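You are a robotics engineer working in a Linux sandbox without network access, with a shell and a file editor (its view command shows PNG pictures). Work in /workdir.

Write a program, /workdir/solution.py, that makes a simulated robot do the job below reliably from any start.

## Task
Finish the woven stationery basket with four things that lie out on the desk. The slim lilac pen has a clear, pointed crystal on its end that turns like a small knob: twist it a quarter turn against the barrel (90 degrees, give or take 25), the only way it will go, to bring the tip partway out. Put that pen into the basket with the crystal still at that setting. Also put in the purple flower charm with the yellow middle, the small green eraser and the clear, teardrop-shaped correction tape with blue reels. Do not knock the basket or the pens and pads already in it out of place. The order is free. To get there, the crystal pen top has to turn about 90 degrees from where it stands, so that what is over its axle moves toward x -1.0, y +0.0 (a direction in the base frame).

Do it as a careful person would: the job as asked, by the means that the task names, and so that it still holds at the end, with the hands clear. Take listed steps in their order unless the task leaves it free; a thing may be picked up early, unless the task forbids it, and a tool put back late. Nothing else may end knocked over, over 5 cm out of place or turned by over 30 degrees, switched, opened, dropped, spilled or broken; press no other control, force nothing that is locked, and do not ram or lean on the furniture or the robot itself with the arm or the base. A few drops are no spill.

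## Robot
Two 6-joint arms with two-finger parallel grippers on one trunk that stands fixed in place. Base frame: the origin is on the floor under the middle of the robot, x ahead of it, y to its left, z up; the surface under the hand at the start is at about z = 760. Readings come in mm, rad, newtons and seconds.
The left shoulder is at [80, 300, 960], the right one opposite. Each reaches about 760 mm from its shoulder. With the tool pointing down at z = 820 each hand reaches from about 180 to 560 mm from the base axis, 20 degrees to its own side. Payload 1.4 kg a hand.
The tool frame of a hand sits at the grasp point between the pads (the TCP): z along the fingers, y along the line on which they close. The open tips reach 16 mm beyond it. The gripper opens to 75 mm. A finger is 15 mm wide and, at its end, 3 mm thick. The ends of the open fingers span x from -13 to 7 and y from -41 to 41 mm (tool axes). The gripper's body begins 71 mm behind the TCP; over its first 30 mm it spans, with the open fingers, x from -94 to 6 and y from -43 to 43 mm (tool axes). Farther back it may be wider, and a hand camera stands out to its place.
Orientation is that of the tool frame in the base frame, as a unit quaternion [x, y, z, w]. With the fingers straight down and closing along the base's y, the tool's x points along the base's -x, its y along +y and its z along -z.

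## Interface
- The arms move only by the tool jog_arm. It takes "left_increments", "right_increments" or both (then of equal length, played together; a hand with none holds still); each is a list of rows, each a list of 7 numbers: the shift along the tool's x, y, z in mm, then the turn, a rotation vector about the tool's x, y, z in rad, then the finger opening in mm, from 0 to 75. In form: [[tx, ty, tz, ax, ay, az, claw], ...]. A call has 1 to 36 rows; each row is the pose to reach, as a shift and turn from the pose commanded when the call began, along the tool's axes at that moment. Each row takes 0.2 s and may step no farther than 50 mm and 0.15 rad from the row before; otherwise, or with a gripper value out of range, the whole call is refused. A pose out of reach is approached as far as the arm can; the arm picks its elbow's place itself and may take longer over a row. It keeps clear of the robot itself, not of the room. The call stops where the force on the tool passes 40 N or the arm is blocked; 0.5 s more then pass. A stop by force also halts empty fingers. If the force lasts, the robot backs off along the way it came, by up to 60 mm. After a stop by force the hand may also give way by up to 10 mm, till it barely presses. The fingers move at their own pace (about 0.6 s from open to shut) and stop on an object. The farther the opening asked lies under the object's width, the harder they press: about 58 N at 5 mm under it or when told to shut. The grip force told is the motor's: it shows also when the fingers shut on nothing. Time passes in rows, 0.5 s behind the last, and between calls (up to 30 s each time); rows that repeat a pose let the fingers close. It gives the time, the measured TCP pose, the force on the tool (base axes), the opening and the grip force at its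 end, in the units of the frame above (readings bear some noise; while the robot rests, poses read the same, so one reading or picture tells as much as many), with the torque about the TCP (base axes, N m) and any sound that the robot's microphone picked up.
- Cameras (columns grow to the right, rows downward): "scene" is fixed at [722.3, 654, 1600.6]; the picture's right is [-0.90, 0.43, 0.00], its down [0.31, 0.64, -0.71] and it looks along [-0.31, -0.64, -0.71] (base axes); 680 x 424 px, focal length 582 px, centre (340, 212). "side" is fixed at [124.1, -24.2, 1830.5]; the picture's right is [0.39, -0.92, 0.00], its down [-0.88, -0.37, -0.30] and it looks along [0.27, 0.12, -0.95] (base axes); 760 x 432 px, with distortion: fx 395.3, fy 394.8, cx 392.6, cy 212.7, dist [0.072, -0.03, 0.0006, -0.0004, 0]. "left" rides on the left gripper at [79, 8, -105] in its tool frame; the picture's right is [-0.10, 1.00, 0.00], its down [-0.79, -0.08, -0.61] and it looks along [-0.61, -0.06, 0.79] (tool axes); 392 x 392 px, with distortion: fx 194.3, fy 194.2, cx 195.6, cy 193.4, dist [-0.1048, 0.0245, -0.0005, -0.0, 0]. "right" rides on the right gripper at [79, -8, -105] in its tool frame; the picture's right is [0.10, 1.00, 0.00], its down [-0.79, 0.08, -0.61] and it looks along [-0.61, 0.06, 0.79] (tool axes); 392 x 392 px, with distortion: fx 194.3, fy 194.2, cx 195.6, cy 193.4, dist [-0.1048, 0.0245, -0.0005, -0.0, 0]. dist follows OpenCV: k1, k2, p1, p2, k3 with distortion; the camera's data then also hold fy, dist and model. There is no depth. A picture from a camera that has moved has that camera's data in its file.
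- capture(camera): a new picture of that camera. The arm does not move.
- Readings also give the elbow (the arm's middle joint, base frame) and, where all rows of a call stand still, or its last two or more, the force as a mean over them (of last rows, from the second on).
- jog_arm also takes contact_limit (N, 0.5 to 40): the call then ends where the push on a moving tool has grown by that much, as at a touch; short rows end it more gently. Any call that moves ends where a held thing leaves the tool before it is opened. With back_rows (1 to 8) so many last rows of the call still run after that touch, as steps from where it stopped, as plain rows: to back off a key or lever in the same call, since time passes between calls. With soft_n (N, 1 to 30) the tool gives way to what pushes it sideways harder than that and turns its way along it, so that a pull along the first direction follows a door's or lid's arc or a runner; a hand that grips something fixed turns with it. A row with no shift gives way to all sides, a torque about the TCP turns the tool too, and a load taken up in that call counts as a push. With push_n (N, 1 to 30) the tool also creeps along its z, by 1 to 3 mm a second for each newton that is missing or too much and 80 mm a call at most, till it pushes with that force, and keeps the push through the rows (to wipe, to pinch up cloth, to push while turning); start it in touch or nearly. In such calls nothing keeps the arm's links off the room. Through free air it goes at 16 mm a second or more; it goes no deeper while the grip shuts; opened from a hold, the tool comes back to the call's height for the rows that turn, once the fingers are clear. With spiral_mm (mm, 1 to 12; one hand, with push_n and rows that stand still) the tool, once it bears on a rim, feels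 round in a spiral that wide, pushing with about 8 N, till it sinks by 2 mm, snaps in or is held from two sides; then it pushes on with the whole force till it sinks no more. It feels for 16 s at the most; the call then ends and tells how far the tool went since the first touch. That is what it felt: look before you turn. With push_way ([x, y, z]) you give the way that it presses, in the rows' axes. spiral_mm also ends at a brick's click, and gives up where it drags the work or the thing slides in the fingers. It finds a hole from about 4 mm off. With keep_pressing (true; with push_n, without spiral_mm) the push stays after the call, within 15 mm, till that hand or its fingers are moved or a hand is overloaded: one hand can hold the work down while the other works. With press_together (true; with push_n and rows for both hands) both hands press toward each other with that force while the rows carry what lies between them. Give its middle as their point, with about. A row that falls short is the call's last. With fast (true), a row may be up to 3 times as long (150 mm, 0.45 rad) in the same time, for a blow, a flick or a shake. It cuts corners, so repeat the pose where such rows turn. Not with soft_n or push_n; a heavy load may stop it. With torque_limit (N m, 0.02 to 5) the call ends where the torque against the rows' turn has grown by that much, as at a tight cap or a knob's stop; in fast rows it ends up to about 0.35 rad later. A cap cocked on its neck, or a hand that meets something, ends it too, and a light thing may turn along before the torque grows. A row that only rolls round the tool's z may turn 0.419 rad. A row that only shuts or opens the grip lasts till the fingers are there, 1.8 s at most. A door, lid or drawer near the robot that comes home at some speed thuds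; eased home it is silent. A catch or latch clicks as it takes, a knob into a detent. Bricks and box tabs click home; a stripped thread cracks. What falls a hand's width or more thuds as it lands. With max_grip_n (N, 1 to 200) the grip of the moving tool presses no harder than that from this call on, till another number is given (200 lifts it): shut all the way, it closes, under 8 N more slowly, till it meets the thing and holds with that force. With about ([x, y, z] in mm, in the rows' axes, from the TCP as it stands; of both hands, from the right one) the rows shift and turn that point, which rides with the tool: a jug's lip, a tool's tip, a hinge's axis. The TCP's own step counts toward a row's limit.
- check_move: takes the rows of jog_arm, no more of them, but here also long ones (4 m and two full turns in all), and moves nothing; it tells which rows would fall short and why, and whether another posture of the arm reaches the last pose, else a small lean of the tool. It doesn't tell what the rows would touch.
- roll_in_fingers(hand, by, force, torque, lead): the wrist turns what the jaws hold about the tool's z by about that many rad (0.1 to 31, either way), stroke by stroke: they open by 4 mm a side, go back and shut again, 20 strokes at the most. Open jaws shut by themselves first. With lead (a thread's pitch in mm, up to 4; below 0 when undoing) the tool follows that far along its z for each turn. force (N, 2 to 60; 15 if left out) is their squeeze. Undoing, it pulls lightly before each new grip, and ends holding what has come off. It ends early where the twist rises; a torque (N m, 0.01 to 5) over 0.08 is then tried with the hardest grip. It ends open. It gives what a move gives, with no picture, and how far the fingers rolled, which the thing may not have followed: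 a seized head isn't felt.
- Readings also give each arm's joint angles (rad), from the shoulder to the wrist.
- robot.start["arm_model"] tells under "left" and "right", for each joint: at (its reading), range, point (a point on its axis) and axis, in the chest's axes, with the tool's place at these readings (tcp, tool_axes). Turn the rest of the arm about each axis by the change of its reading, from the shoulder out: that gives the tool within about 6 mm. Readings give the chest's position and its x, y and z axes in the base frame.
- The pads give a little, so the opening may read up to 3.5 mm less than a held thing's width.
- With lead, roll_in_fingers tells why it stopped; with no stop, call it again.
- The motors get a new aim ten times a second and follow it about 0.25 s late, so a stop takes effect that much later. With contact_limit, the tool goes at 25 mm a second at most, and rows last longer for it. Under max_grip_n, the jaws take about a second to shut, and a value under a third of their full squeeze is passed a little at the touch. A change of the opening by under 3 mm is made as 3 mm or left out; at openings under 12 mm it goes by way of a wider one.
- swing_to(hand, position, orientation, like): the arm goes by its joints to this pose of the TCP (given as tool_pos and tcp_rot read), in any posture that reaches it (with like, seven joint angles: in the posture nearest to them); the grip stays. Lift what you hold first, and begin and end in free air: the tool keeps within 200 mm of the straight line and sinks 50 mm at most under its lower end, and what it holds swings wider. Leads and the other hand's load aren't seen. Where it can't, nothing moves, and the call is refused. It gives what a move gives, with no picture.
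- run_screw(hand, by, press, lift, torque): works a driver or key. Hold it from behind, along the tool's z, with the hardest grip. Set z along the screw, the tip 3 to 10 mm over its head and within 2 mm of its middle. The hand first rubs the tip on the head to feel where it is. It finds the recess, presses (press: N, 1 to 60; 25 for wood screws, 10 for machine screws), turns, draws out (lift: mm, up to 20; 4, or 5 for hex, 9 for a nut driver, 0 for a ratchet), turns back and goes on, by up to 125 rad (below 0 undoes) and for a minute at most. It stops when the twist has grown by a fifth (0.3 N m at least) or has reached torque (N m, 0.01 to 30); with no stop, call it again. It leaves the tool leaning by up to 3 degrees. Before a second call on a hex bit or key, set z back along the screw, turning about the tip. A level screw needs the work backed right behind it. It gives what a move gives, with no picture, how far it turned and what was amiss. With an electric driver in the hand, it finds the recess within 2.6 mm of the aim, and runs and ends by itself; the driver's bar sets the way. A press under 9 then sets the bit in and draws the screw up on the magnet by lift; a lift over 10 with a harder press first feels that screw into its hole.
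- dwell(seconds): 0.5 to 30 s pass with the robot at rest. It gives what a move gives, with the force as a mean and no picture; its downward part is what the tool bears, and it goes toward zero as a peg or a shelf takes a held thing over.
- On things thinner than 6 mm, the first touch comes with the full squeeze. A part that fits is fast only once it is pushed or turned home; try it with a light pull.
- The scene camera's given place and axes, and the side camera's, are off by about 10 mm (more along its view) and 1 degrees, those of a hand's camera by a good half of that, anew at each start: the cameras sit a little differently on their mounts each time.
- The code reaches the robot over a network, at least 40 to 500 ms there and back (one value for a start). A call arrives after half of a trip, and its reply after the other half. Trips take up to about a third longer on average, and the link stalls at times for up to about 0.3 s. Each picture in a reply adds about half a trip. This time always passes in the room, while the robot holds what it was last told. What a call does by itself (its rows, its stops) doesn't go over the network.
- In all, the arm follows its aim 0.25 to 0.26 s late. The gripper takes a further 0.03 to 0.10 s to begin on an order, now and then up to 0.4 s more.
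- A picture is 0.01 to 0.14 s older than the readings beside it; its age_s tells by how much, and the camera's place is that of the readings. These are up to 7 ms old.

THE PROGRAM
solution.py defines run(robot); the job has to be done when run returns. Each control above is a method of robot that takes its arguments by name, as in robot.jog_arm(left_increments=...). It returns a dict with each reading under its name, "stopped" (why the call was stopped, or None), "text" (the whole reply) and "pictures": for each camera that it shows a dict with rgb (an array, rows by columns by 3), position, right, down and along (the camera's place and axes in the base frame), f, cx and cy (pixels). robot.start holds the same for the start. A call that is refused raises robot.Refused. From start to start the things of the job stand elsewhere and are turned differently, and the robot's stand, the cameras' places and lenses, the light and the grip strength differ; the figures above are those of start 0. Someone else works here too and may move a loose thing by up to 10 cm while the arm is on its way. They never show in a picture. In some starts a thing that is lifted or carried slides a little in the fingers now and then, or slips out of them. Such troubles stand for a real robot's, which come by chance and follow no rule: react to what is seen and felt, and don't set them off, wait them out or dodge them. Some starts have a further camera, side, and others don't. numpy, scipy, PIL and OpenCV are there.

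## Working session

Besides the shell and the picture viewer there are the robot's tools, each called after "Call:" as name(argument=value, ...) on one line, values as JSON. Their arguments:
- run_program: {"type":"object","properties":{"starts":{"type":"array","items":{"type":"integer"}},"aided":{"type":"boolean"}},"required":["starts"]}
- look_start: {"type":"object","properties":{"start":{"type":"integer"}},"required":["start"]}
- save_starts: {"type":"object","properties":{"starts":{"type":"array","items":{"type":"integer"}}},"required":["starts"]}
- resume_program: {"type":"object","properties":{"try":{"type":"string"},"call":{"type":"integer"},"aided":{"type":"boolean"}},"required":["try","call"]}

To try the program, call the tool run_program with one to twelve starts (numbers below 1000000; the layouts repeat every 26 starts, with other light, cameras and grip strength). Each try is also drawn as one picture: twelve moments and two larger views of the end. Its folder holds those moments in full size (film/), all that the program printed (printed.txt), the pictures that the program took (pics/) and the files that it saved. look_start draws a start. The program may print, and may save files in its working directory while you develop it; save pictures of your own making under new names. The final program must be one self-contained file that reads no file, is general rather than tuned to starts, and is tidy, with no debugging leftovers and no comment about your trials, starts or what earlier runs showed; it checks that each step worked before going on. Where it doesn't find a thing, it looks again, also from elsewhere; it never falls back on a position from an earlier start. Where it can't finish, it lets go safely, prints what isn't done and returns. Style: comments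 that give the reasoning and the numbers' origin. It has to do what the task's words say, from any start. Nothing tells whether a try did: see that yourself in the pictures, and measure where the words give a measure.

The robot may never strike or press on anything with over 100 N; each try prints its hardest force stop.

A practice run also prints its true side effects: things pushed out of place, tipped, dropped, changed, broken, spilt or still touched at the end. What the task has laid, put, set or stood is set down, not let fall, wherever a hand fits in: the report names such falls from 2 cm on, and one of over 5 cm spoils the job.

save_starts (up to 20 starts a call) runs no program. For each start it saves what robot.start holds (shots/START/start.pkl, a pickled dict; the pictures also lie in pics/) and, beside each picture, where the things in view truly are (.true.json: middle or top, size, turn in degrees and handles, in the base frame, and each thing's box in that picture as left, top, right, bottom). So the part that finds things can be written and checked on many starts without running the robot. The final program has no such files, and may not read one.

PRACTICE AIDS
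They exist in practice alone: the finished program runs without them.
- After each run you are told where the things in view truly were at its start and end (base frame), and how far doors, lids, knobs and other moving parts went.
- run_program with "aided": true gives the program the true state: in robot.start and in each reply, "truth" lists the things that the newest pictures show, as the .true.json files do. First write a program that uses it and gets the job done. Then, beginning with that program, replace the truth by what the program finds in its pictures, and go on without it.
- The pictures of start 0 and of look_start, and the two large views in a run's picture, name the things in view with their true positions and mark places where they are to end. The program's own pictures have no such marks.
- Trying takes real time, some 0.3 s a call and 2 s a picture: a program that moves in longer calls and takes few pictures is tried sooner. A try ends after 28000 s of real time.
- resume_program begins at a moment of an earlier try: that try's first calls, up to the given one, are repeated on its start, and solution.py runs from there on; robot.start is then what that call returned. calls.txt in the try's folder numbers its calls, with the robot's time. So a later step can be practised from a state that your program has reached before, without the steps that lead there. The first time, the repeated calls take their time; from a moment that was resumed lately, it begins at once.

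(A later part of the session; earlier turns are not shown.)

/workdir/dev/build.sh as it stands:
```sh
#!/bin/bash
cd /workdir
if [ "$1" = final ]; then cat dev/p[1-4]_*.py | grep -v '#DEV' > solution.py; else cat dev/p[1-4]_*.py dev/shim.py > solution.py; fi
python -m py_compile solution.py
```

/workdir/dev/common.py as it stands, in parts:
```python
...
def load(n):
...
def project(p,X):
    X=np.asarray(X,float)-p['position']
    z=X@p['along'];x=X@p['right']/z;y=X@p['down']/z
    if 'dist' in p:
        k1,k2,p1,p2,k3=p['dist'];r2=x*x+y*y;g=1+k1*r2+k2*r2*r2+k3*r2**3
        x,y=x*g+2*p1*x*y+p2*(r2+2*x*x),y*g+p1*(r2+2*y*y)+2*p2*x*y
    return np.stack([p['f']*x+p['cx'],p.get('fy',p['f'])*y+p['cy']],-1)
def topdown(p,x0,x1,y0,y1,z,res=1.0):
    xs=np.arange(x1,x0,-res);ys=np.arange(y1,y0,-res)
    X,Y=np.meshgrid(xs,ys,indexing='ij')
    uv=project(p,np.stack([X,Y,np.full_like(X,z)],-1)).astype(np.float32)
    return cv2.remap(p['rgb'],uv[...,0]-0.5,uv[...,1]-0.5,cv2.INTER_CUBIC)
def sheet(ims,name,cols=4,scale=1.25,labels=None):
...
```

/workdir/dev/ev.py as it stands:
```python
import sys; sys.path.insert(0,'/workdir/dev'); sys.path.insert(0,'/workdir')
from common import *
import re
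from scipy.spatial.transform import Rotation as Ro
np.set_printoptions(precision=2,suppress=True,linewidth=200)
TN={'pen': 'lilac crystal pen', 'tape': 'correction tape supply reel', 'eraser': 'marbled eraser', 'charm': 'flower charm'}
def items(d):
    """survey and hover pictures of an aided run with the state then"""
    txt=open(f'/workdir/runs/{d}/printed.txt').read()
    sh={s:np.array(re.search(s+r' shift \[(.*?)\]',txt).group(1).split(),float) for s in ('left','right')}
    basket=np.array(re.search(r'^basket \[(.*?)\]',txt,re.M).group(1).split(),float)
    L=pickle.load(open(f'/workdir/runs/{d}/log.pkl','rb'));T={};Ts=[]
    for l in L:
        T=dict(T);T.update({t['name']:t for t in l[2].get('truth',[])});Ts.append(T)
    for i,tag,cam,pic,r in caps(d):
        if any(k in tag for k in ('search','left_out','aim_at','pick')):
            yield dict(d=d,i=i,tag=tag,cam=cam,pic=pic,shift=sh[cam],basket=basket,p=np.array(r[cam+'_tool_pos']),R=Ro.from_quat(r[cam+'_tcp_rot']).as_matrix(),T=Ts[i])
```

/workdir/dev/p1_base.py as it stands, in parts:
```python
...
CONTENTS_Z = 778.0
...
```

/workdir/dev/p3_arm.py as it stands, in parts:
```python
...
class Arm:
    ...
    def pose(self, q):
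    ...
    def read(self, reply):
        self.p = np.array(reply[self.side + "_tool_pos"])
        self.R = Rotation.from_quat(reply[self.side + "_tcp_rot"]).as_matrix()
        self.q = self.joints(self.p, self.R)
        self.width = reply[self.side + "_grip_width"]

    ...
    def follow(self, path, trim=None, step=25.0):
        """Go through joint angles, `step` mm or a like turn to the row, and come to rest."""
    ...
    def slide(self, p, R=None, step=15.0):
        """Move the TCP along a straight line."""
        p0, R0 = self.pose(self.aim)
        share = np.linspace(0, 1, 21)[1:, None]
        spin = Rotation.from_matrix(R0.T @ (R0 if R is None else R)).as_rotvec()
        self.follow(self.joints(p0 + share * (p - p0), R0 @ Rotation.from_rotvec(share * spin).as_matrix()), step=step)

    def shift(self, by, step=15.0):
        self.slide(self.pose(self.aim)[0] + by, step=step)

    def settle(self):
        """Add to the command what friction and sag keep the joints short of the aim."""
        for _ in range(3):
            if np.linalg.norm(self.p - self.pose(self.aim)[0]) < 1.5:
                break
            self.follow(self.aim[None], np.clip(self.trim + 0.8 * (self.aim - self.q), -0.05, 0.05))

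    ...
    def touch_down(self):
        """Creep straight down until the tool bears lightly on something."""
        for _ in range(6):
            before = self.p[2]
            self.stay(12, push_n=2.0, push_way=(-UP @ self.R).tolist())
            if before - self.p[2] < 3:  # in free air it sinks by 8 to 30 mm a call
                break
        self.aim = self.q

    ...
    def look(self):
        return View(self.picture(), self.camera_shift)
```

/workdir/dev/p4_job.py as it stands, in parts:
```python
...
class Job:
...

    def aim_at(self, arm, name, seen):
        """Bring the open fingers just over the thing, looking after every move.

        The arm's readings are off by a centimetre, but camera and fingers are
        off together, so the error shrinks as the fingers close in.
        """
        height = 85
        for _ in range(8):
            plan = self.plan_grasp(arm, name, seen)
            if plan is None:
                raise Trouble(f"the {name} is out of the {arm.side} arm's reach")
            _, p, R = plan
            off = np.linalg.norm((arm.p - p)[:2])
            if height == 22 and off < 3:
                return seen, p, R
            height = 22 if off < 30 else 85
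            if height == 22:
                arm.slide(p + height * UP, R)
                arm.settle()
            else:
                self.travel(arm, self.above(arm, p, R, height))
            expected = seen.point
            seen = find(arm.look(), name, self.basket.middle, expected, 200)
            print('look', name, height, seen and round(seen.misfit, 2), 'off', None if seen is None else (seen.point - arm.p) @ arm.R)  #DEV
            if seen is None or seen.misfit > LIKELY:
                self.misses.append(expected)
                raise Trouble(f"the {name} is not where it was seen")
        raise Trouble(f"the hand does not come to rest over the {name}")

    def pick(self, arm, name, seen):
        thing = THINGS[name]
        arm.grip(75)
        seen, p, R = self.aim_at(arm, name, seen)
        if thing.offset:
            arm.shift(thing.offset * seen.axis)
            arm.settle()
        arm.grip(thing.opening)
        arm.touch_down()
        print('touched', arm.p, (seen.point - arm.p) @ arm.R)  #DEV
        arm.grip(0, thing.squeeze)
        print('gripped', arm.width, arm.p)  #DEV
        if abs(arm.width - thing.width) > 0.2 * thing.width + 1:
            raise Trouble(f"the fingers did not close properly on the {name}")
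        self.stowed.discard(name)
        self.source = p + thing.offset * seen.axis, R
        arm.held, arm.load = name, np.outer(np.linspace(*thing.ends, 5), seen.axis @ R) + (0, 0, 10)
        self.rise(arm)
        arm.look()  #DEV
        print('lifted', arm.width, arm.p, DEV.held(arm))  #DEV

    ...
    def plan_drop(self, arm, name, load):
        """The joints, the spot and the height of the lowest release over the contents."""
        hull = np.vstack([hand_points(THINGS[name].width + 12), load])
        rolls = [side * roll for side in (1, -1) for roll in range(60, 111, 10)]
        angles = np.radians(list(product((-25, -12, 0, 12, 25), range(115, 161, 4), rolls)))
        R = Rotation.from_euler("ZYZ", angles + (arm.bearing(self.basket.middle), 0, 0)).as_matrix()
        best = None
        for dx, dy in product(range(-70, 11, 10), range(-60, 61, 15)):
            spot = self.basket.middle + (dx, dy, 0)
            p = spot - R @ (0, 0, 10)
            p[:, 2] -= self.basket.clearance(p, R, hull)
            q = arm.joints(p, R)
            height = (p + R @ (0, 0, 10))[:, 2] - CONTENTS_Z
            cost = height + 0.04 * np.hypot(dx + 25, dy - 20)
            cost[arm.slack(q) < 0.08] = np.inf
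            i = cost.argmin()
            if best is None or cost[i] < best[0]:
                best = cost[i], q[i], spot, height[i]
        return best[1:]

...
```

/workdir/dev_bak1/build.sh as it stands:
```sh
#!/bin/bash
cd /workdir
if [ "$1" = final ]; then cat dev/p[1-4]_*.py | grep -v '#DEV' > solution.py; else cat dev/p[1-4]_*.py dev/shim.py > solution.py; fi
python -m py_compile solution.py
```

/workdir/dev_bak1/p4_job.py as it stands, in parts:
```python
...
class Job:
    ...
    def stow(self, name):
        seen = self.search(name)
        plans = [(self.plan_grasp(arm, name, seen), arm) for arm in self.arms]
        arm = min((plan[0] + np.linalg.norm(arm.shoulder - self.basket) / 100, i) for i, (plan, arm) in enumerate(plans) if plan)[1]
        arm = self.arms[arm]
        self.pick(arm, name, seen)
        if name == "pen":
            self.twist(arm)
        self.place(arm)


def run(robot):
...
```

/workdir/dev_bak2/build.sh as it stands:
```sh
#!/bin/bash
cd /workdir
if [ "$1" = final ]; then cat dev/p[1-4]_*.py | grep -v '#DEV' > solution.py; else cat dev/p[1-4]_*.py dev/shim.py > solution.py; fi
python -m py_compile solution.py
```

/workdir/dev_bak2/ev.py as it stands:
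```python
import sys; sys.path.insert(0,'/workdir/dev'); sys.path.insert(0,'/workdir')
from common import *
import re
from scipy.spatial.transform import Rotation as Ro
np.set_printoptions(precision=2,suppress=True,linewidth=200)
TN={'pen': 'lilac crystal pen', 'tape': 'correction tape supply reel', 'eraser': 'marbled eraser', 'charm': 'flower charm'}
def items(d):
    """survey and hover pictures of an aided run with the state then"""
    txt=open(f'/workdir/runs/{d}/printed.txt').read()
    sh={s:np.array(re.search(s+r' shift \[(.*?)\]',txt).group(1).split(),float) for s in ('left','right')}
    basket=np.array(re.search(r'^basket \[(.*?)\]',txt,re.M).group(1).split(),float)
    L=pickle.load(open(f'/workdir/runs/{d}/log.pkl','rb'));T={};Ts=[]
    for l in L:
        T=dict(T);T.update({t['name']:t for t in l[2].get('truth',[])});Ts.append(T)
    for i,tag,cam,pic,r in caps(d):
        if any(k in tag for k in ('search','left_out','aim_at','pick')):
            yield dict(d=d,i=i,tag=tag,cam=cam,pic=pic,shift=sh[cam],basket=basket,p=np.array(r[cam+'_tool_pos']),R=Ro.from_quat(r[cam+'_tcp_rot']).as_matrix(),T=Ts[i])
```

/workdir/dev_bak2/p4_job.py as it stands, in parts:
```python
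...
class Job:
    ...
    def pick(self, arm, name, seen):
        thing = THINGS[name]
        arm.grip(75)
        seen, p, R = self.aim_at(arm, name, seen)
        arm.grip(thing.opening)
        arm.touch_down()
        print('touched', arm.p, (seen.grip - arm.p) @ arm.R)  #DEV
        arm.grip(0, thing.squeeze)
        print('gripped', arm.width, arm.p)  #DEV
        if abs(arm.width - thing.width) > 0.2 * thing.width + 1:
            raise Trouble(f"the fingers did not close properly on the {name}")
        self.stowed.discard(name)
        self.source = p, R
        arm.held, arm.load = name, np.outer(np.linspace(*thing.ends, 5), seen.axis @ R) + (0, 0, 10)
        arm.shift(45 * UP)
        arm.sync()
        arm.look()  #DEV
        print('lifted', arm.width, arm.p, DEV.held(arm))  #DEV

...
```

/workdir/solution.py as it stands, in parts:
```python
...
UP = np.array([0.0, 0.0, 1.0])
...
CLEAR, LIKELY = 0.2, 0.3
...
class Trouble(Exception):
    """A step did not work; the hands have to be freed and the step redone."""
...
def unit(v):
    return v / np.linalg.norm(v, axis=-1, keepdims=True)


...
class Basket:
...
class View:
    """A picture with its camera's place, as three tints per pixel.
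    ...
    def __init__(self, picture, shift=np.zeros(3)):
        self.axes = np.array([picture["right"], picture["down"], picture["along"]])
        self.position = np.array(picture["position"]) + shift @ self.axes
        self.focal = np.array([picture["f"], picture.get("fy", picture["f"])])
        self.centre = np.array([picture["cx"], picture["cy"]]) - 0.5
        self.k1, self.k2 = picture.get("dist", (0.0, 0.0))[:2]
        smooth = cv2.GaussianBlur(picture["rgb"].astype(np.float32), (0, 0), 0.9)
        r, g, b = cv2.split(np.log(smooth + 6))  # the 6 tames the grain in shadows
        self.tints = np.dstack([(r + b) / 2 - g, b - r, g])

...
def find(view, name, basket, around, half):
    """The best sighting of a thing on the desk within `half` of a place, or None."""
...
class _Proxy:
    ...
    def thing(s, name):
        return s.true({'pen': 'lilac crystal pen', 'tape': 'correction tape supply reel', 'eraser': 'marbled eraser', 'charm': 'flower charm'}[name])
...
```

```bash
cd /workdir; sed -n 14,40p runs/015_start25/printed.txt | cut -c1-150; cat > dev/t27.py <<'E'
import sys; sys.path.insert(0,'/workdir/dev')
from ev import *
import solution as S
its=[i for i in items('015_start25') if 'aim_at' in i['tag'] and i['cam']=='right'][:6]
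ims=[]
for it in its:
    v=S.View(it['pic'],it['shift']);t=np.array(it['T'][TN['tape']]['centre'])
    s=S.find(v,'tape',it['basket'],t,200);print(it['i'],it['p'],t,s)
    ims.append(it['pic']['rgb'])
sheet(ims,'a.png',3,1.3)
E
python dev/t27.py
```

```text
PLACED charm left planned 20 moved [  6.   0. -15.] rel [-34.  19. -29.]
search tape right 0.16 [ 291.8 -322.3  760. ]
look tape 85 0.37 off [ -7.2   6.7 100.7]
Trouble: the tape is not where it was seen.
search tape right 0.15 [ 291.1 -322.9  760. ]
search tape right 0.26 [ 291.9 -314.1  760. ]
search tape right 0.11 [ 289.8 -323.2  760. ]
search tape right 0.01 [ 289.9 -316.1  760. ]
search tape right 0.11 [ 288.2 -309.5  760. ]
search tape right 0.01 [ 282.8 -303.4  760. ]
look tape 85 0.02 off [ 5.6 -9.3 99.6]
look tape 22 0.01 off [ 3.8  0.5 38. ]
look tape 22 0.04 off [-0.8 -2.1 36.7]
touched [ 287.5 -315.7  775.3] [ 2.7  2.9 15.3]
gripped 29.4 [ 288.7 -316.   775.3]
lifted 29.4 [ 281.2 -317.9  811.2] #187 true [ 280. -320.  801.] in tool [ 2.4 -0.1 10.2] 
drop tape right [-60.  45.   0.] 16 [ 28.2  74.   22.2  54.8  -1.2 112.2]
low [623.7  43.4 817.2] [ 0.4 -0.4  1.9] #193 true [629.  42. 799.] in tool [-5.3 -4.  17.8] 
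touched [631.2  49.5 807.6] [10.6  7.1  5. ] #195 true [638.  48. 792.] in tool [-5.5 -2.1 16. ] 
PLACED tape right planned 16 moved [ 4.  1. -7.] rel [-41.  54. -24.]
search eraser left 0.11 [501.1 232.9 760. ]
look eraser 85 0.04 off [-19.1   0.7 105.4]
look eraser 22 0.05 off [-2.5 -0.9 36.6]
touched [521.6 235.8 776.7] [ 0.1  0.1 16.7]
gripped 24.8 [520.2 238.5 776.2]
lifted 24.8 [512.7 239.3 795.7] #221 true [517. 241. 784.] in tool [-4.9 -0.1 11.6] 
drop eraser left [-70.  15.   0.] 15 [-23.5  71.9  22.6  56.5  -1.1 -58.1]
76 [ 291.  -323.5  860.7] [ 285. -316.  765.] Sighting(misfit=0.36665713360690483, point=array([ 287., -314.,  760.]), axis=array([-0.4, -0.9,  0. ]))
172 [ 282.6 -303.2  859.6] [ 285. -316.  765.] Sighting(misfit=0.11468101286853807, point=array([ 286., -313.,  760.]), axis=array([-0.6, -0.8,  0. ]))
175 [ 286.2 -312.6  798. ] [ 285. -316.  765.] Sighting(misfit=0.01088603059466246, point=array([ 284., -316.,  760.]), axis=array([-0.5, -0.8,  0. ]))
180 [ 281.9 -315.9  796.7] [ 285. -316.  765.] Sighting(misfit=0.09601497021019273, point=array([ 284., -316.,  760.]), axis=array([-0.6, -0.8,  0. ]))
251 [333.4 -85.7 863.6] [642.  49. 785.] None
254 [327.1 -85.8 798.7] [642.  49. 785.] None
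```

View /workdir/view/a.png

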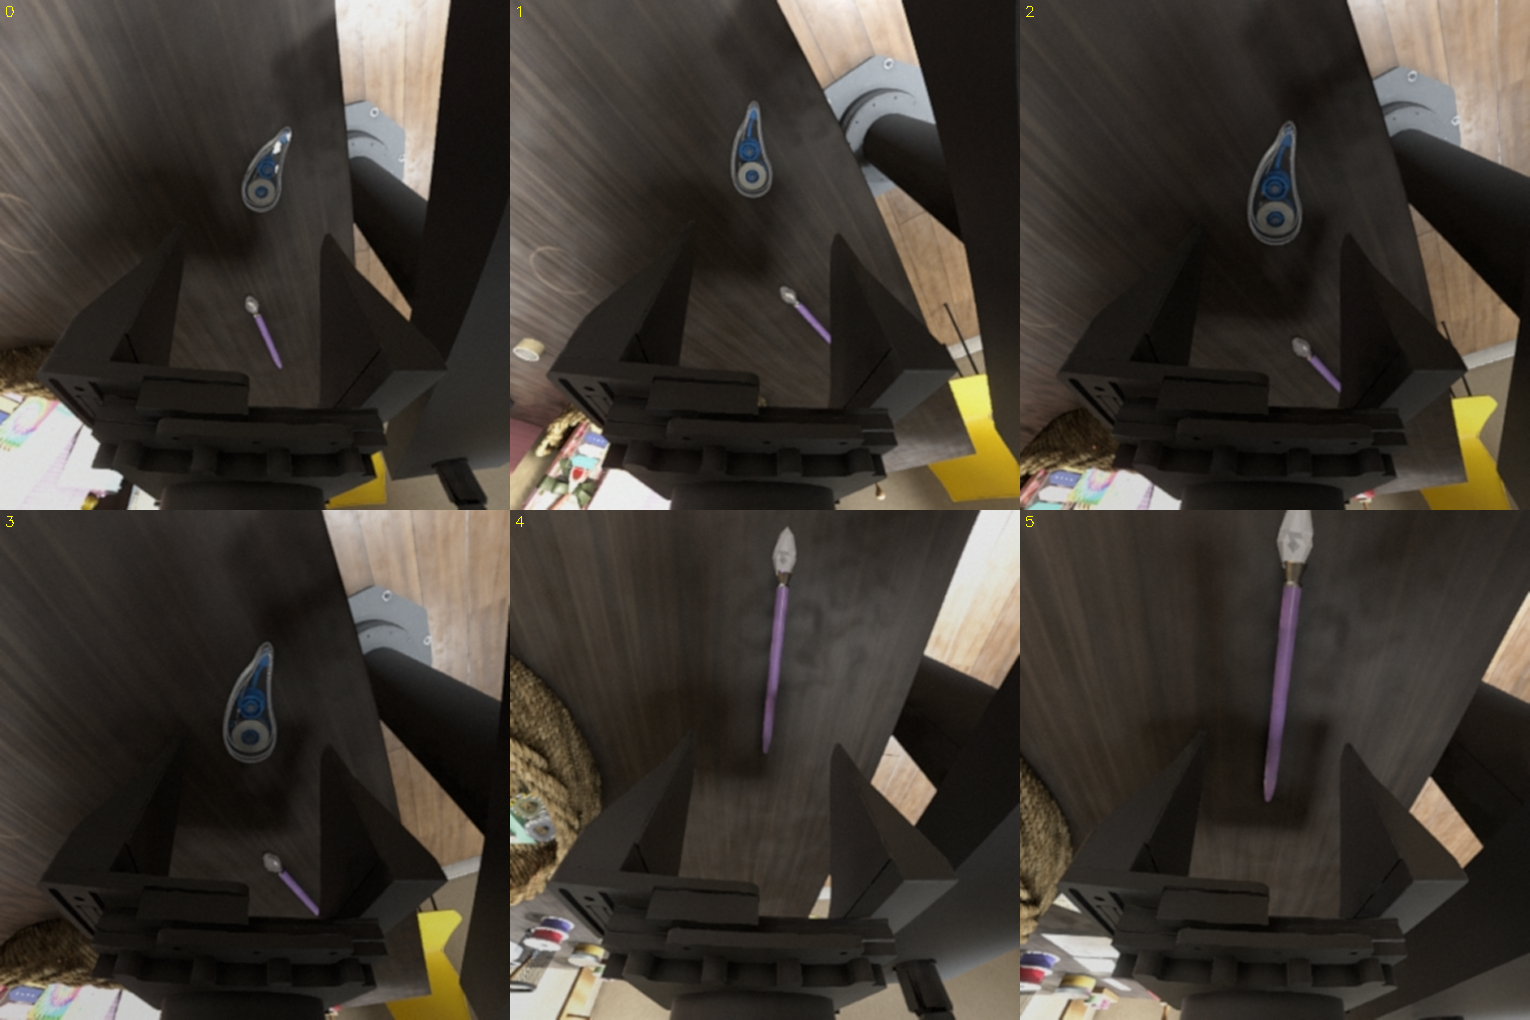

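```bash
cd /workdir; cat > dev/t28.py <<'E'
import sys; sys.path.insert(0,'/workdir/dev')
from ev import *
import solution as S, glob, os
# all tape views with truth on the desk: misfit and error
rows=[];ims=[];lab=[]
for d in sorted(glob.glob('runs/01[3-9]_*')+glob.glob('runs/009_*')):
    d=os.path.basename(d)
    try: its=list(items(d))
    except Exception as e: continue
    for it in its:
        if TN['tape'] not in it['T']: continue
        t=np.array(it['T'][TN['tape']]['centre'])
        if np.linalg.norm(t[:2]-it['basket'][:2])<190 or t[2]>770: continue
        uv=project(it['pic'],t)
        if not(40<uv[0]<350 and 40<uv[1]<200) or np.linalg.norm((t-it['pic']['position'])[:2])>300: continue
        v=S.View(it['pic'],it['shift'])
        s=S.find(v,'tape',it['basket'],t,100)
        m=s.misfit if s else 9
        rows.append((m,'aim' in it['tag']))
        if m>0.2:
            ims.append(topdown(it['pic'],t[0]-60,t[0]+60,t[1]-60,t[1]+60,768,0.6));lab.append('%s %d %.2f %s'%(d[-7:],it['i'],m,'H' if 'aim' in it['tag'] else ''))
rows=np.array(rows);print(len(rows),rows[:,1].sum(),(rows[:,0]>0.2).sum(),(rows[:,0]>0.3).sum())
sheet(ims[:28],'a.png',7,1,lab)
E
python dev/t28.py
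```

```text
50 33.0 7 6
```

View /workdir/view/a.png

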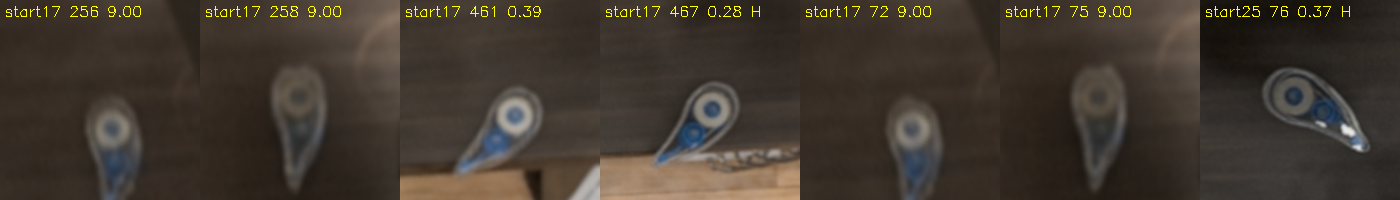

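```bash
cd /workdir; cat > dev/t29.py <<'E'
import pickle,glob,numpy as np,os,sys
from scipy.spatial.transform import Rotation as Ro
np.set_printoptions(precision=1,suppress=True,linewidth=200)
for d in sorted(glob.glob('runs/01[2-9]_*')):
    L=pickle.load(open(d+'/log.pkl','rb'))
    idx=[i for i,l in enumerate(L) if 'twist' in l[3]]
    if not idx: continue
    for i in range(idx[-1]+1,len(L)):
        n,kw,r,tag=L[i]
        if 'touch_down' in tag and 'place' in tag:
            s='left' if 'left_increments' in kw else 'right'
            r0=L[i-1][2];T={t['name']:t for t in r0.get('truth',[])}
            R=Ro.from_quat(r0[s+'_tcp_rot']).as_matrix()
            if 'crystal pen top' not in T or 'lilac crystal pen' not in T: print(d,'?');break
            a=np.array(T['crystal pen top']['centre'])-T['lilac crystal pen']['centre'];a/=np.linalg.norm(a)
            f=np.sign(a@R[:,0])
            last=[t['now'] for l in L for t in l[2].get('truth',[]) if t['name']=='crystal pen top'][-1]
            print(d,s,f,'read elev',round(np.degrees(np.arcsin(f*R[2,0]))),'true',round(np.degrees(np.arcsin(a[2]))),'in tool',np.degrees(a@R)[1:],T['crystal pen top']['now'],last)
            break
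E
python dev/t29.py
```

```text
runs/012_start2 right 1.0 read elev 6 true 5 in tool [-2.3 -0.6] 83.3 83.3
runs/012_start3 right 1.0 read elev 0 true -2 in tool [-4.3 -1.6] 84.8 84.8
runs/012_start4 right 1.0 read elev 9 true 9 in tool [-3.1 -4.6] 88.1 88.1
runs/013_start0 left -1.0 read elev -1 true 3 in tool [-3.7 -2.7] 16.6 16.6
runs/013_start10 left -1.0 read elev -8 true -8 in tool [ 3.3 -5.1] 87.0 87.0
runs/013_start13 right 1.0 read elev 4 true 12 in tool [ 2.8 -7.5] 93.5 93.5
runs/013_start3 right 1.0 read elev 8 true 5 in tool [-4.4 -1.5] 89.0 89.0
runs/014_start0 left -1.0 read elev 8 true 10 in tool [-1.9 -3.9] 94.1 94.1
runs/014_start17 right 1.0 read elev 9 true 12 in tool [ 2.8 -1.9] 93.1 93.1
runs/015_start0 left -1.0 read elev -1 true 5 in tool [-4.2 -3.2] 93.6 93.6
runs/015_start1 right 1.0 read elev -5 true -4 in tool [-2.  -0.3] 90.2 90.4
runs/015_start17 right 1.0 read elev -11 true -12 in tool [ 3.5 -0.8] 94.5 85.1
runs/015_start25 right 1.0 read elev 0 true -1 in tool [-0.4  1.5] 91.1 102.2
```

```bash
cd /workdir; cat > dev/sub.py <<'E'
def sub(f,a,b,n=1):
    f='/workdir/dev/'+f
    s=open(f).read(); assert s.count(a)>=1,(f,a); assert n is None or s.count(a)==n,(f,a,s.count(a)); open(f,'w').write(s.replace(a,b))
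E
python - <<'E'
import sys; sys.path.insert(0,'dev')
from sub import sub
f='p3_arm.py'
sub(f,'''        for _ in range(6):
            before = self.p[2]
''','''        # In free air a call sinks it by about a 25th of its distance from the shoulder.
        least = np.linalg.norm((self.p - self.shoulder)[:2]) / 40
        for _ in range(6):
            before = self.p[2]
''')
sub(f,"            if before - self.p[2] < 3:  # in free air it sinks by 8 to 30 mm a call\n","            if before - self.p[2] < least:\n")
f='p4_job.py'
sub(f,'''    def aim_at(self, arm, name, seen):''','''    def look_near(self, arm, name, expected):
        """A closer sighting. A glint can hide a thing, so the camera is rolled about if need be."""
        for roll in (0.0, 0.5, -1.0):
            if roll:
                arm.follow(np.clip(arm.aim + (0, 0, 0, 0, 0, roll), arm.LOW, arm.HIGH)[None])
            seen = find(arm.look(), name, self.basket.middle, expected, 200)
            print('look', name, roll, seen and round(seen.misfit, 2), 'off', None if seen is None else (seen.point - arm.p) @ arm.R)  #DEV
            if seen and seen.misfit < LIKELY:
                return seen
        self.misses.append(expected)
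        raise Trouble(f"the {name} is not where it was seen")

    def aim_at(self, arm, name, seen):''')
sub(f,'''            expected = seen.point
            seen = find(arm.look(), name, self.basket.middle, expected, 200)
            print('look', name, height, seen and round(seen.misfit, 2), 'off', None if seen is None else (seen.point - arm.p) @ arm.R)  #DEV
            if seen is None or seen.misfit > LIKELY:
                self.misses.append(expected)
                raise Trouble(f"the {name} is not where it was seen")
''','''            seen = self.look_near(arm, name, seen.point)
''')
sub(f,'''        if thing.offset:
            arm.shift(thing.offset * seen.axis)
            arm.settle()
''','''        p = p + thing.offset * seen.axis
        arm.slide(p + 22 * UP, R)
        arm.settle()
''')
sub(f,"self.source = p + thing.offset * seen.axis, R\n","self.source = p, R\n")
sub(f,'''        best = None
        for dx, dy in product(''','''        if name == "pen":
            # A push on its edges would turn the crystal, so it is held 10 degrees up.
            R = R[(R @ unit(load[-1] - load[0]))[:, 2] > np.sin(np.radians(10))]
        best = None
        for dx, dy in product(''')
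E
dev/build.sh; cat > dev/t24.py <<'E'
import sys; sys.path.insert(0,'/workdir'); sys.path.insert(0,'/workdir/dev')
from common import *
import solution as S
class Fake:
    Refused=ValueError
    def __init__(s,st): s.start=st
    def swing_to(s,**k): return s.start
st,T=load(0)
job=S.Job(Fake(st))
for bx in (633,683,733,745):
    out=[]
    for by in (-55,-5,45):
        job.basket=S.Basket(np.array([bx,by,828.]))
        for arm in job.arms:
            f=-1 if arm.side=='left' else 1
            load_=np.outer(np.linspace(-42,120,5),(f,0,0))+(0,0,10)
            q,spot,h=job.plan_drop(arm,'pen',load_)
            out.append('%s%d:%3d(%d,%d e%d)'%(arm.side[0],by,h,*(spot-job.basket.middle)[:2],np.degrees(np.arcsin(f*arm.pose(q)[1][2,0]))))
    print(bx,' '.join(out))
E
python dev/t24.py
```

```text
633 l-55: 10(-50,30 e12) r-55: 11(-20,0 e10) l-5:  9(-40,30 e10) r-5: 10(-20,0 e10) l45:  9(-30,15 e10) r45: 11(-10,15 e11)
683 l-55: 19(-30,0 e13) r-55: 10(-10,15 e10) l-5: 12(-30,0 e11) r-5: 11(-10,15 e11) l45: 10(-50,30 e12) r45: 21(0,30 e16)
733 l-55: 40(-60,-15 e15) r-55: 22(10,15 e15) l-5: 27(-20,-45 e26) r-5: 28(0,30 e17) l45: 15(10,-30 e17) r45: 48(-50,60 e17)
745 l-55: 45(-70,30 e13) r-55: 24(10,30 e17) l-5: 38(-40,45 e13) r-5: 37(-30,45 e17) l45: 22(-10,-45 e26) r45: 54(-70,-45 e11)
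```

```bash
cd /workdir; python - <<'E'
import sys; sys.path.insert(0,'dev')
from sub import sub
f='p4_job.py'
sub(f,"p = spot - R @ (0, 0, 10)","p = spot - R @ load.mean(0)")
sub(f,"height = (p + R @ (0, 0, 10))[:, 2] - CONTENTS_Z","height = (p + R @ load.mean(0))[:, 2] - CONTENTS_Z")
E
dev/build.sh; python dev/t24.py
```

```text
633 l-55: 16(-50,45 e10) r-55: 18(-20,30 e10) l-5: 16(-30,30 e10) r-5: 18(-40,30 e10) l45: 16(-30,15 e10) r45: 18(-30,45 e10)
683 l-55: 24(-70,0 e10) r-55: 18(-30,45 e10) l-5: 18(-30,30 e10) r-5: 20(0,45 e12) l45: 16(-60,30 e10) r45: 22(0,60 e15)
733 l-55: 51(-40,60 e13) r-55: 25(0,60 e15) l-5: 41(-30,30 e13) r-5: 48(-10,60 e16) l45: 28(-60,45 e10) r45: 58(-60,-60 e10)
745 l-55: 55(-70,60 e12) r-55: 34(0,60 e16) l-5: 46(-50,15 e13) r-5: 55(-70,-15 e10) l45: 32(-70,-15 e11) r45: 62(-60,-60 e11)
```

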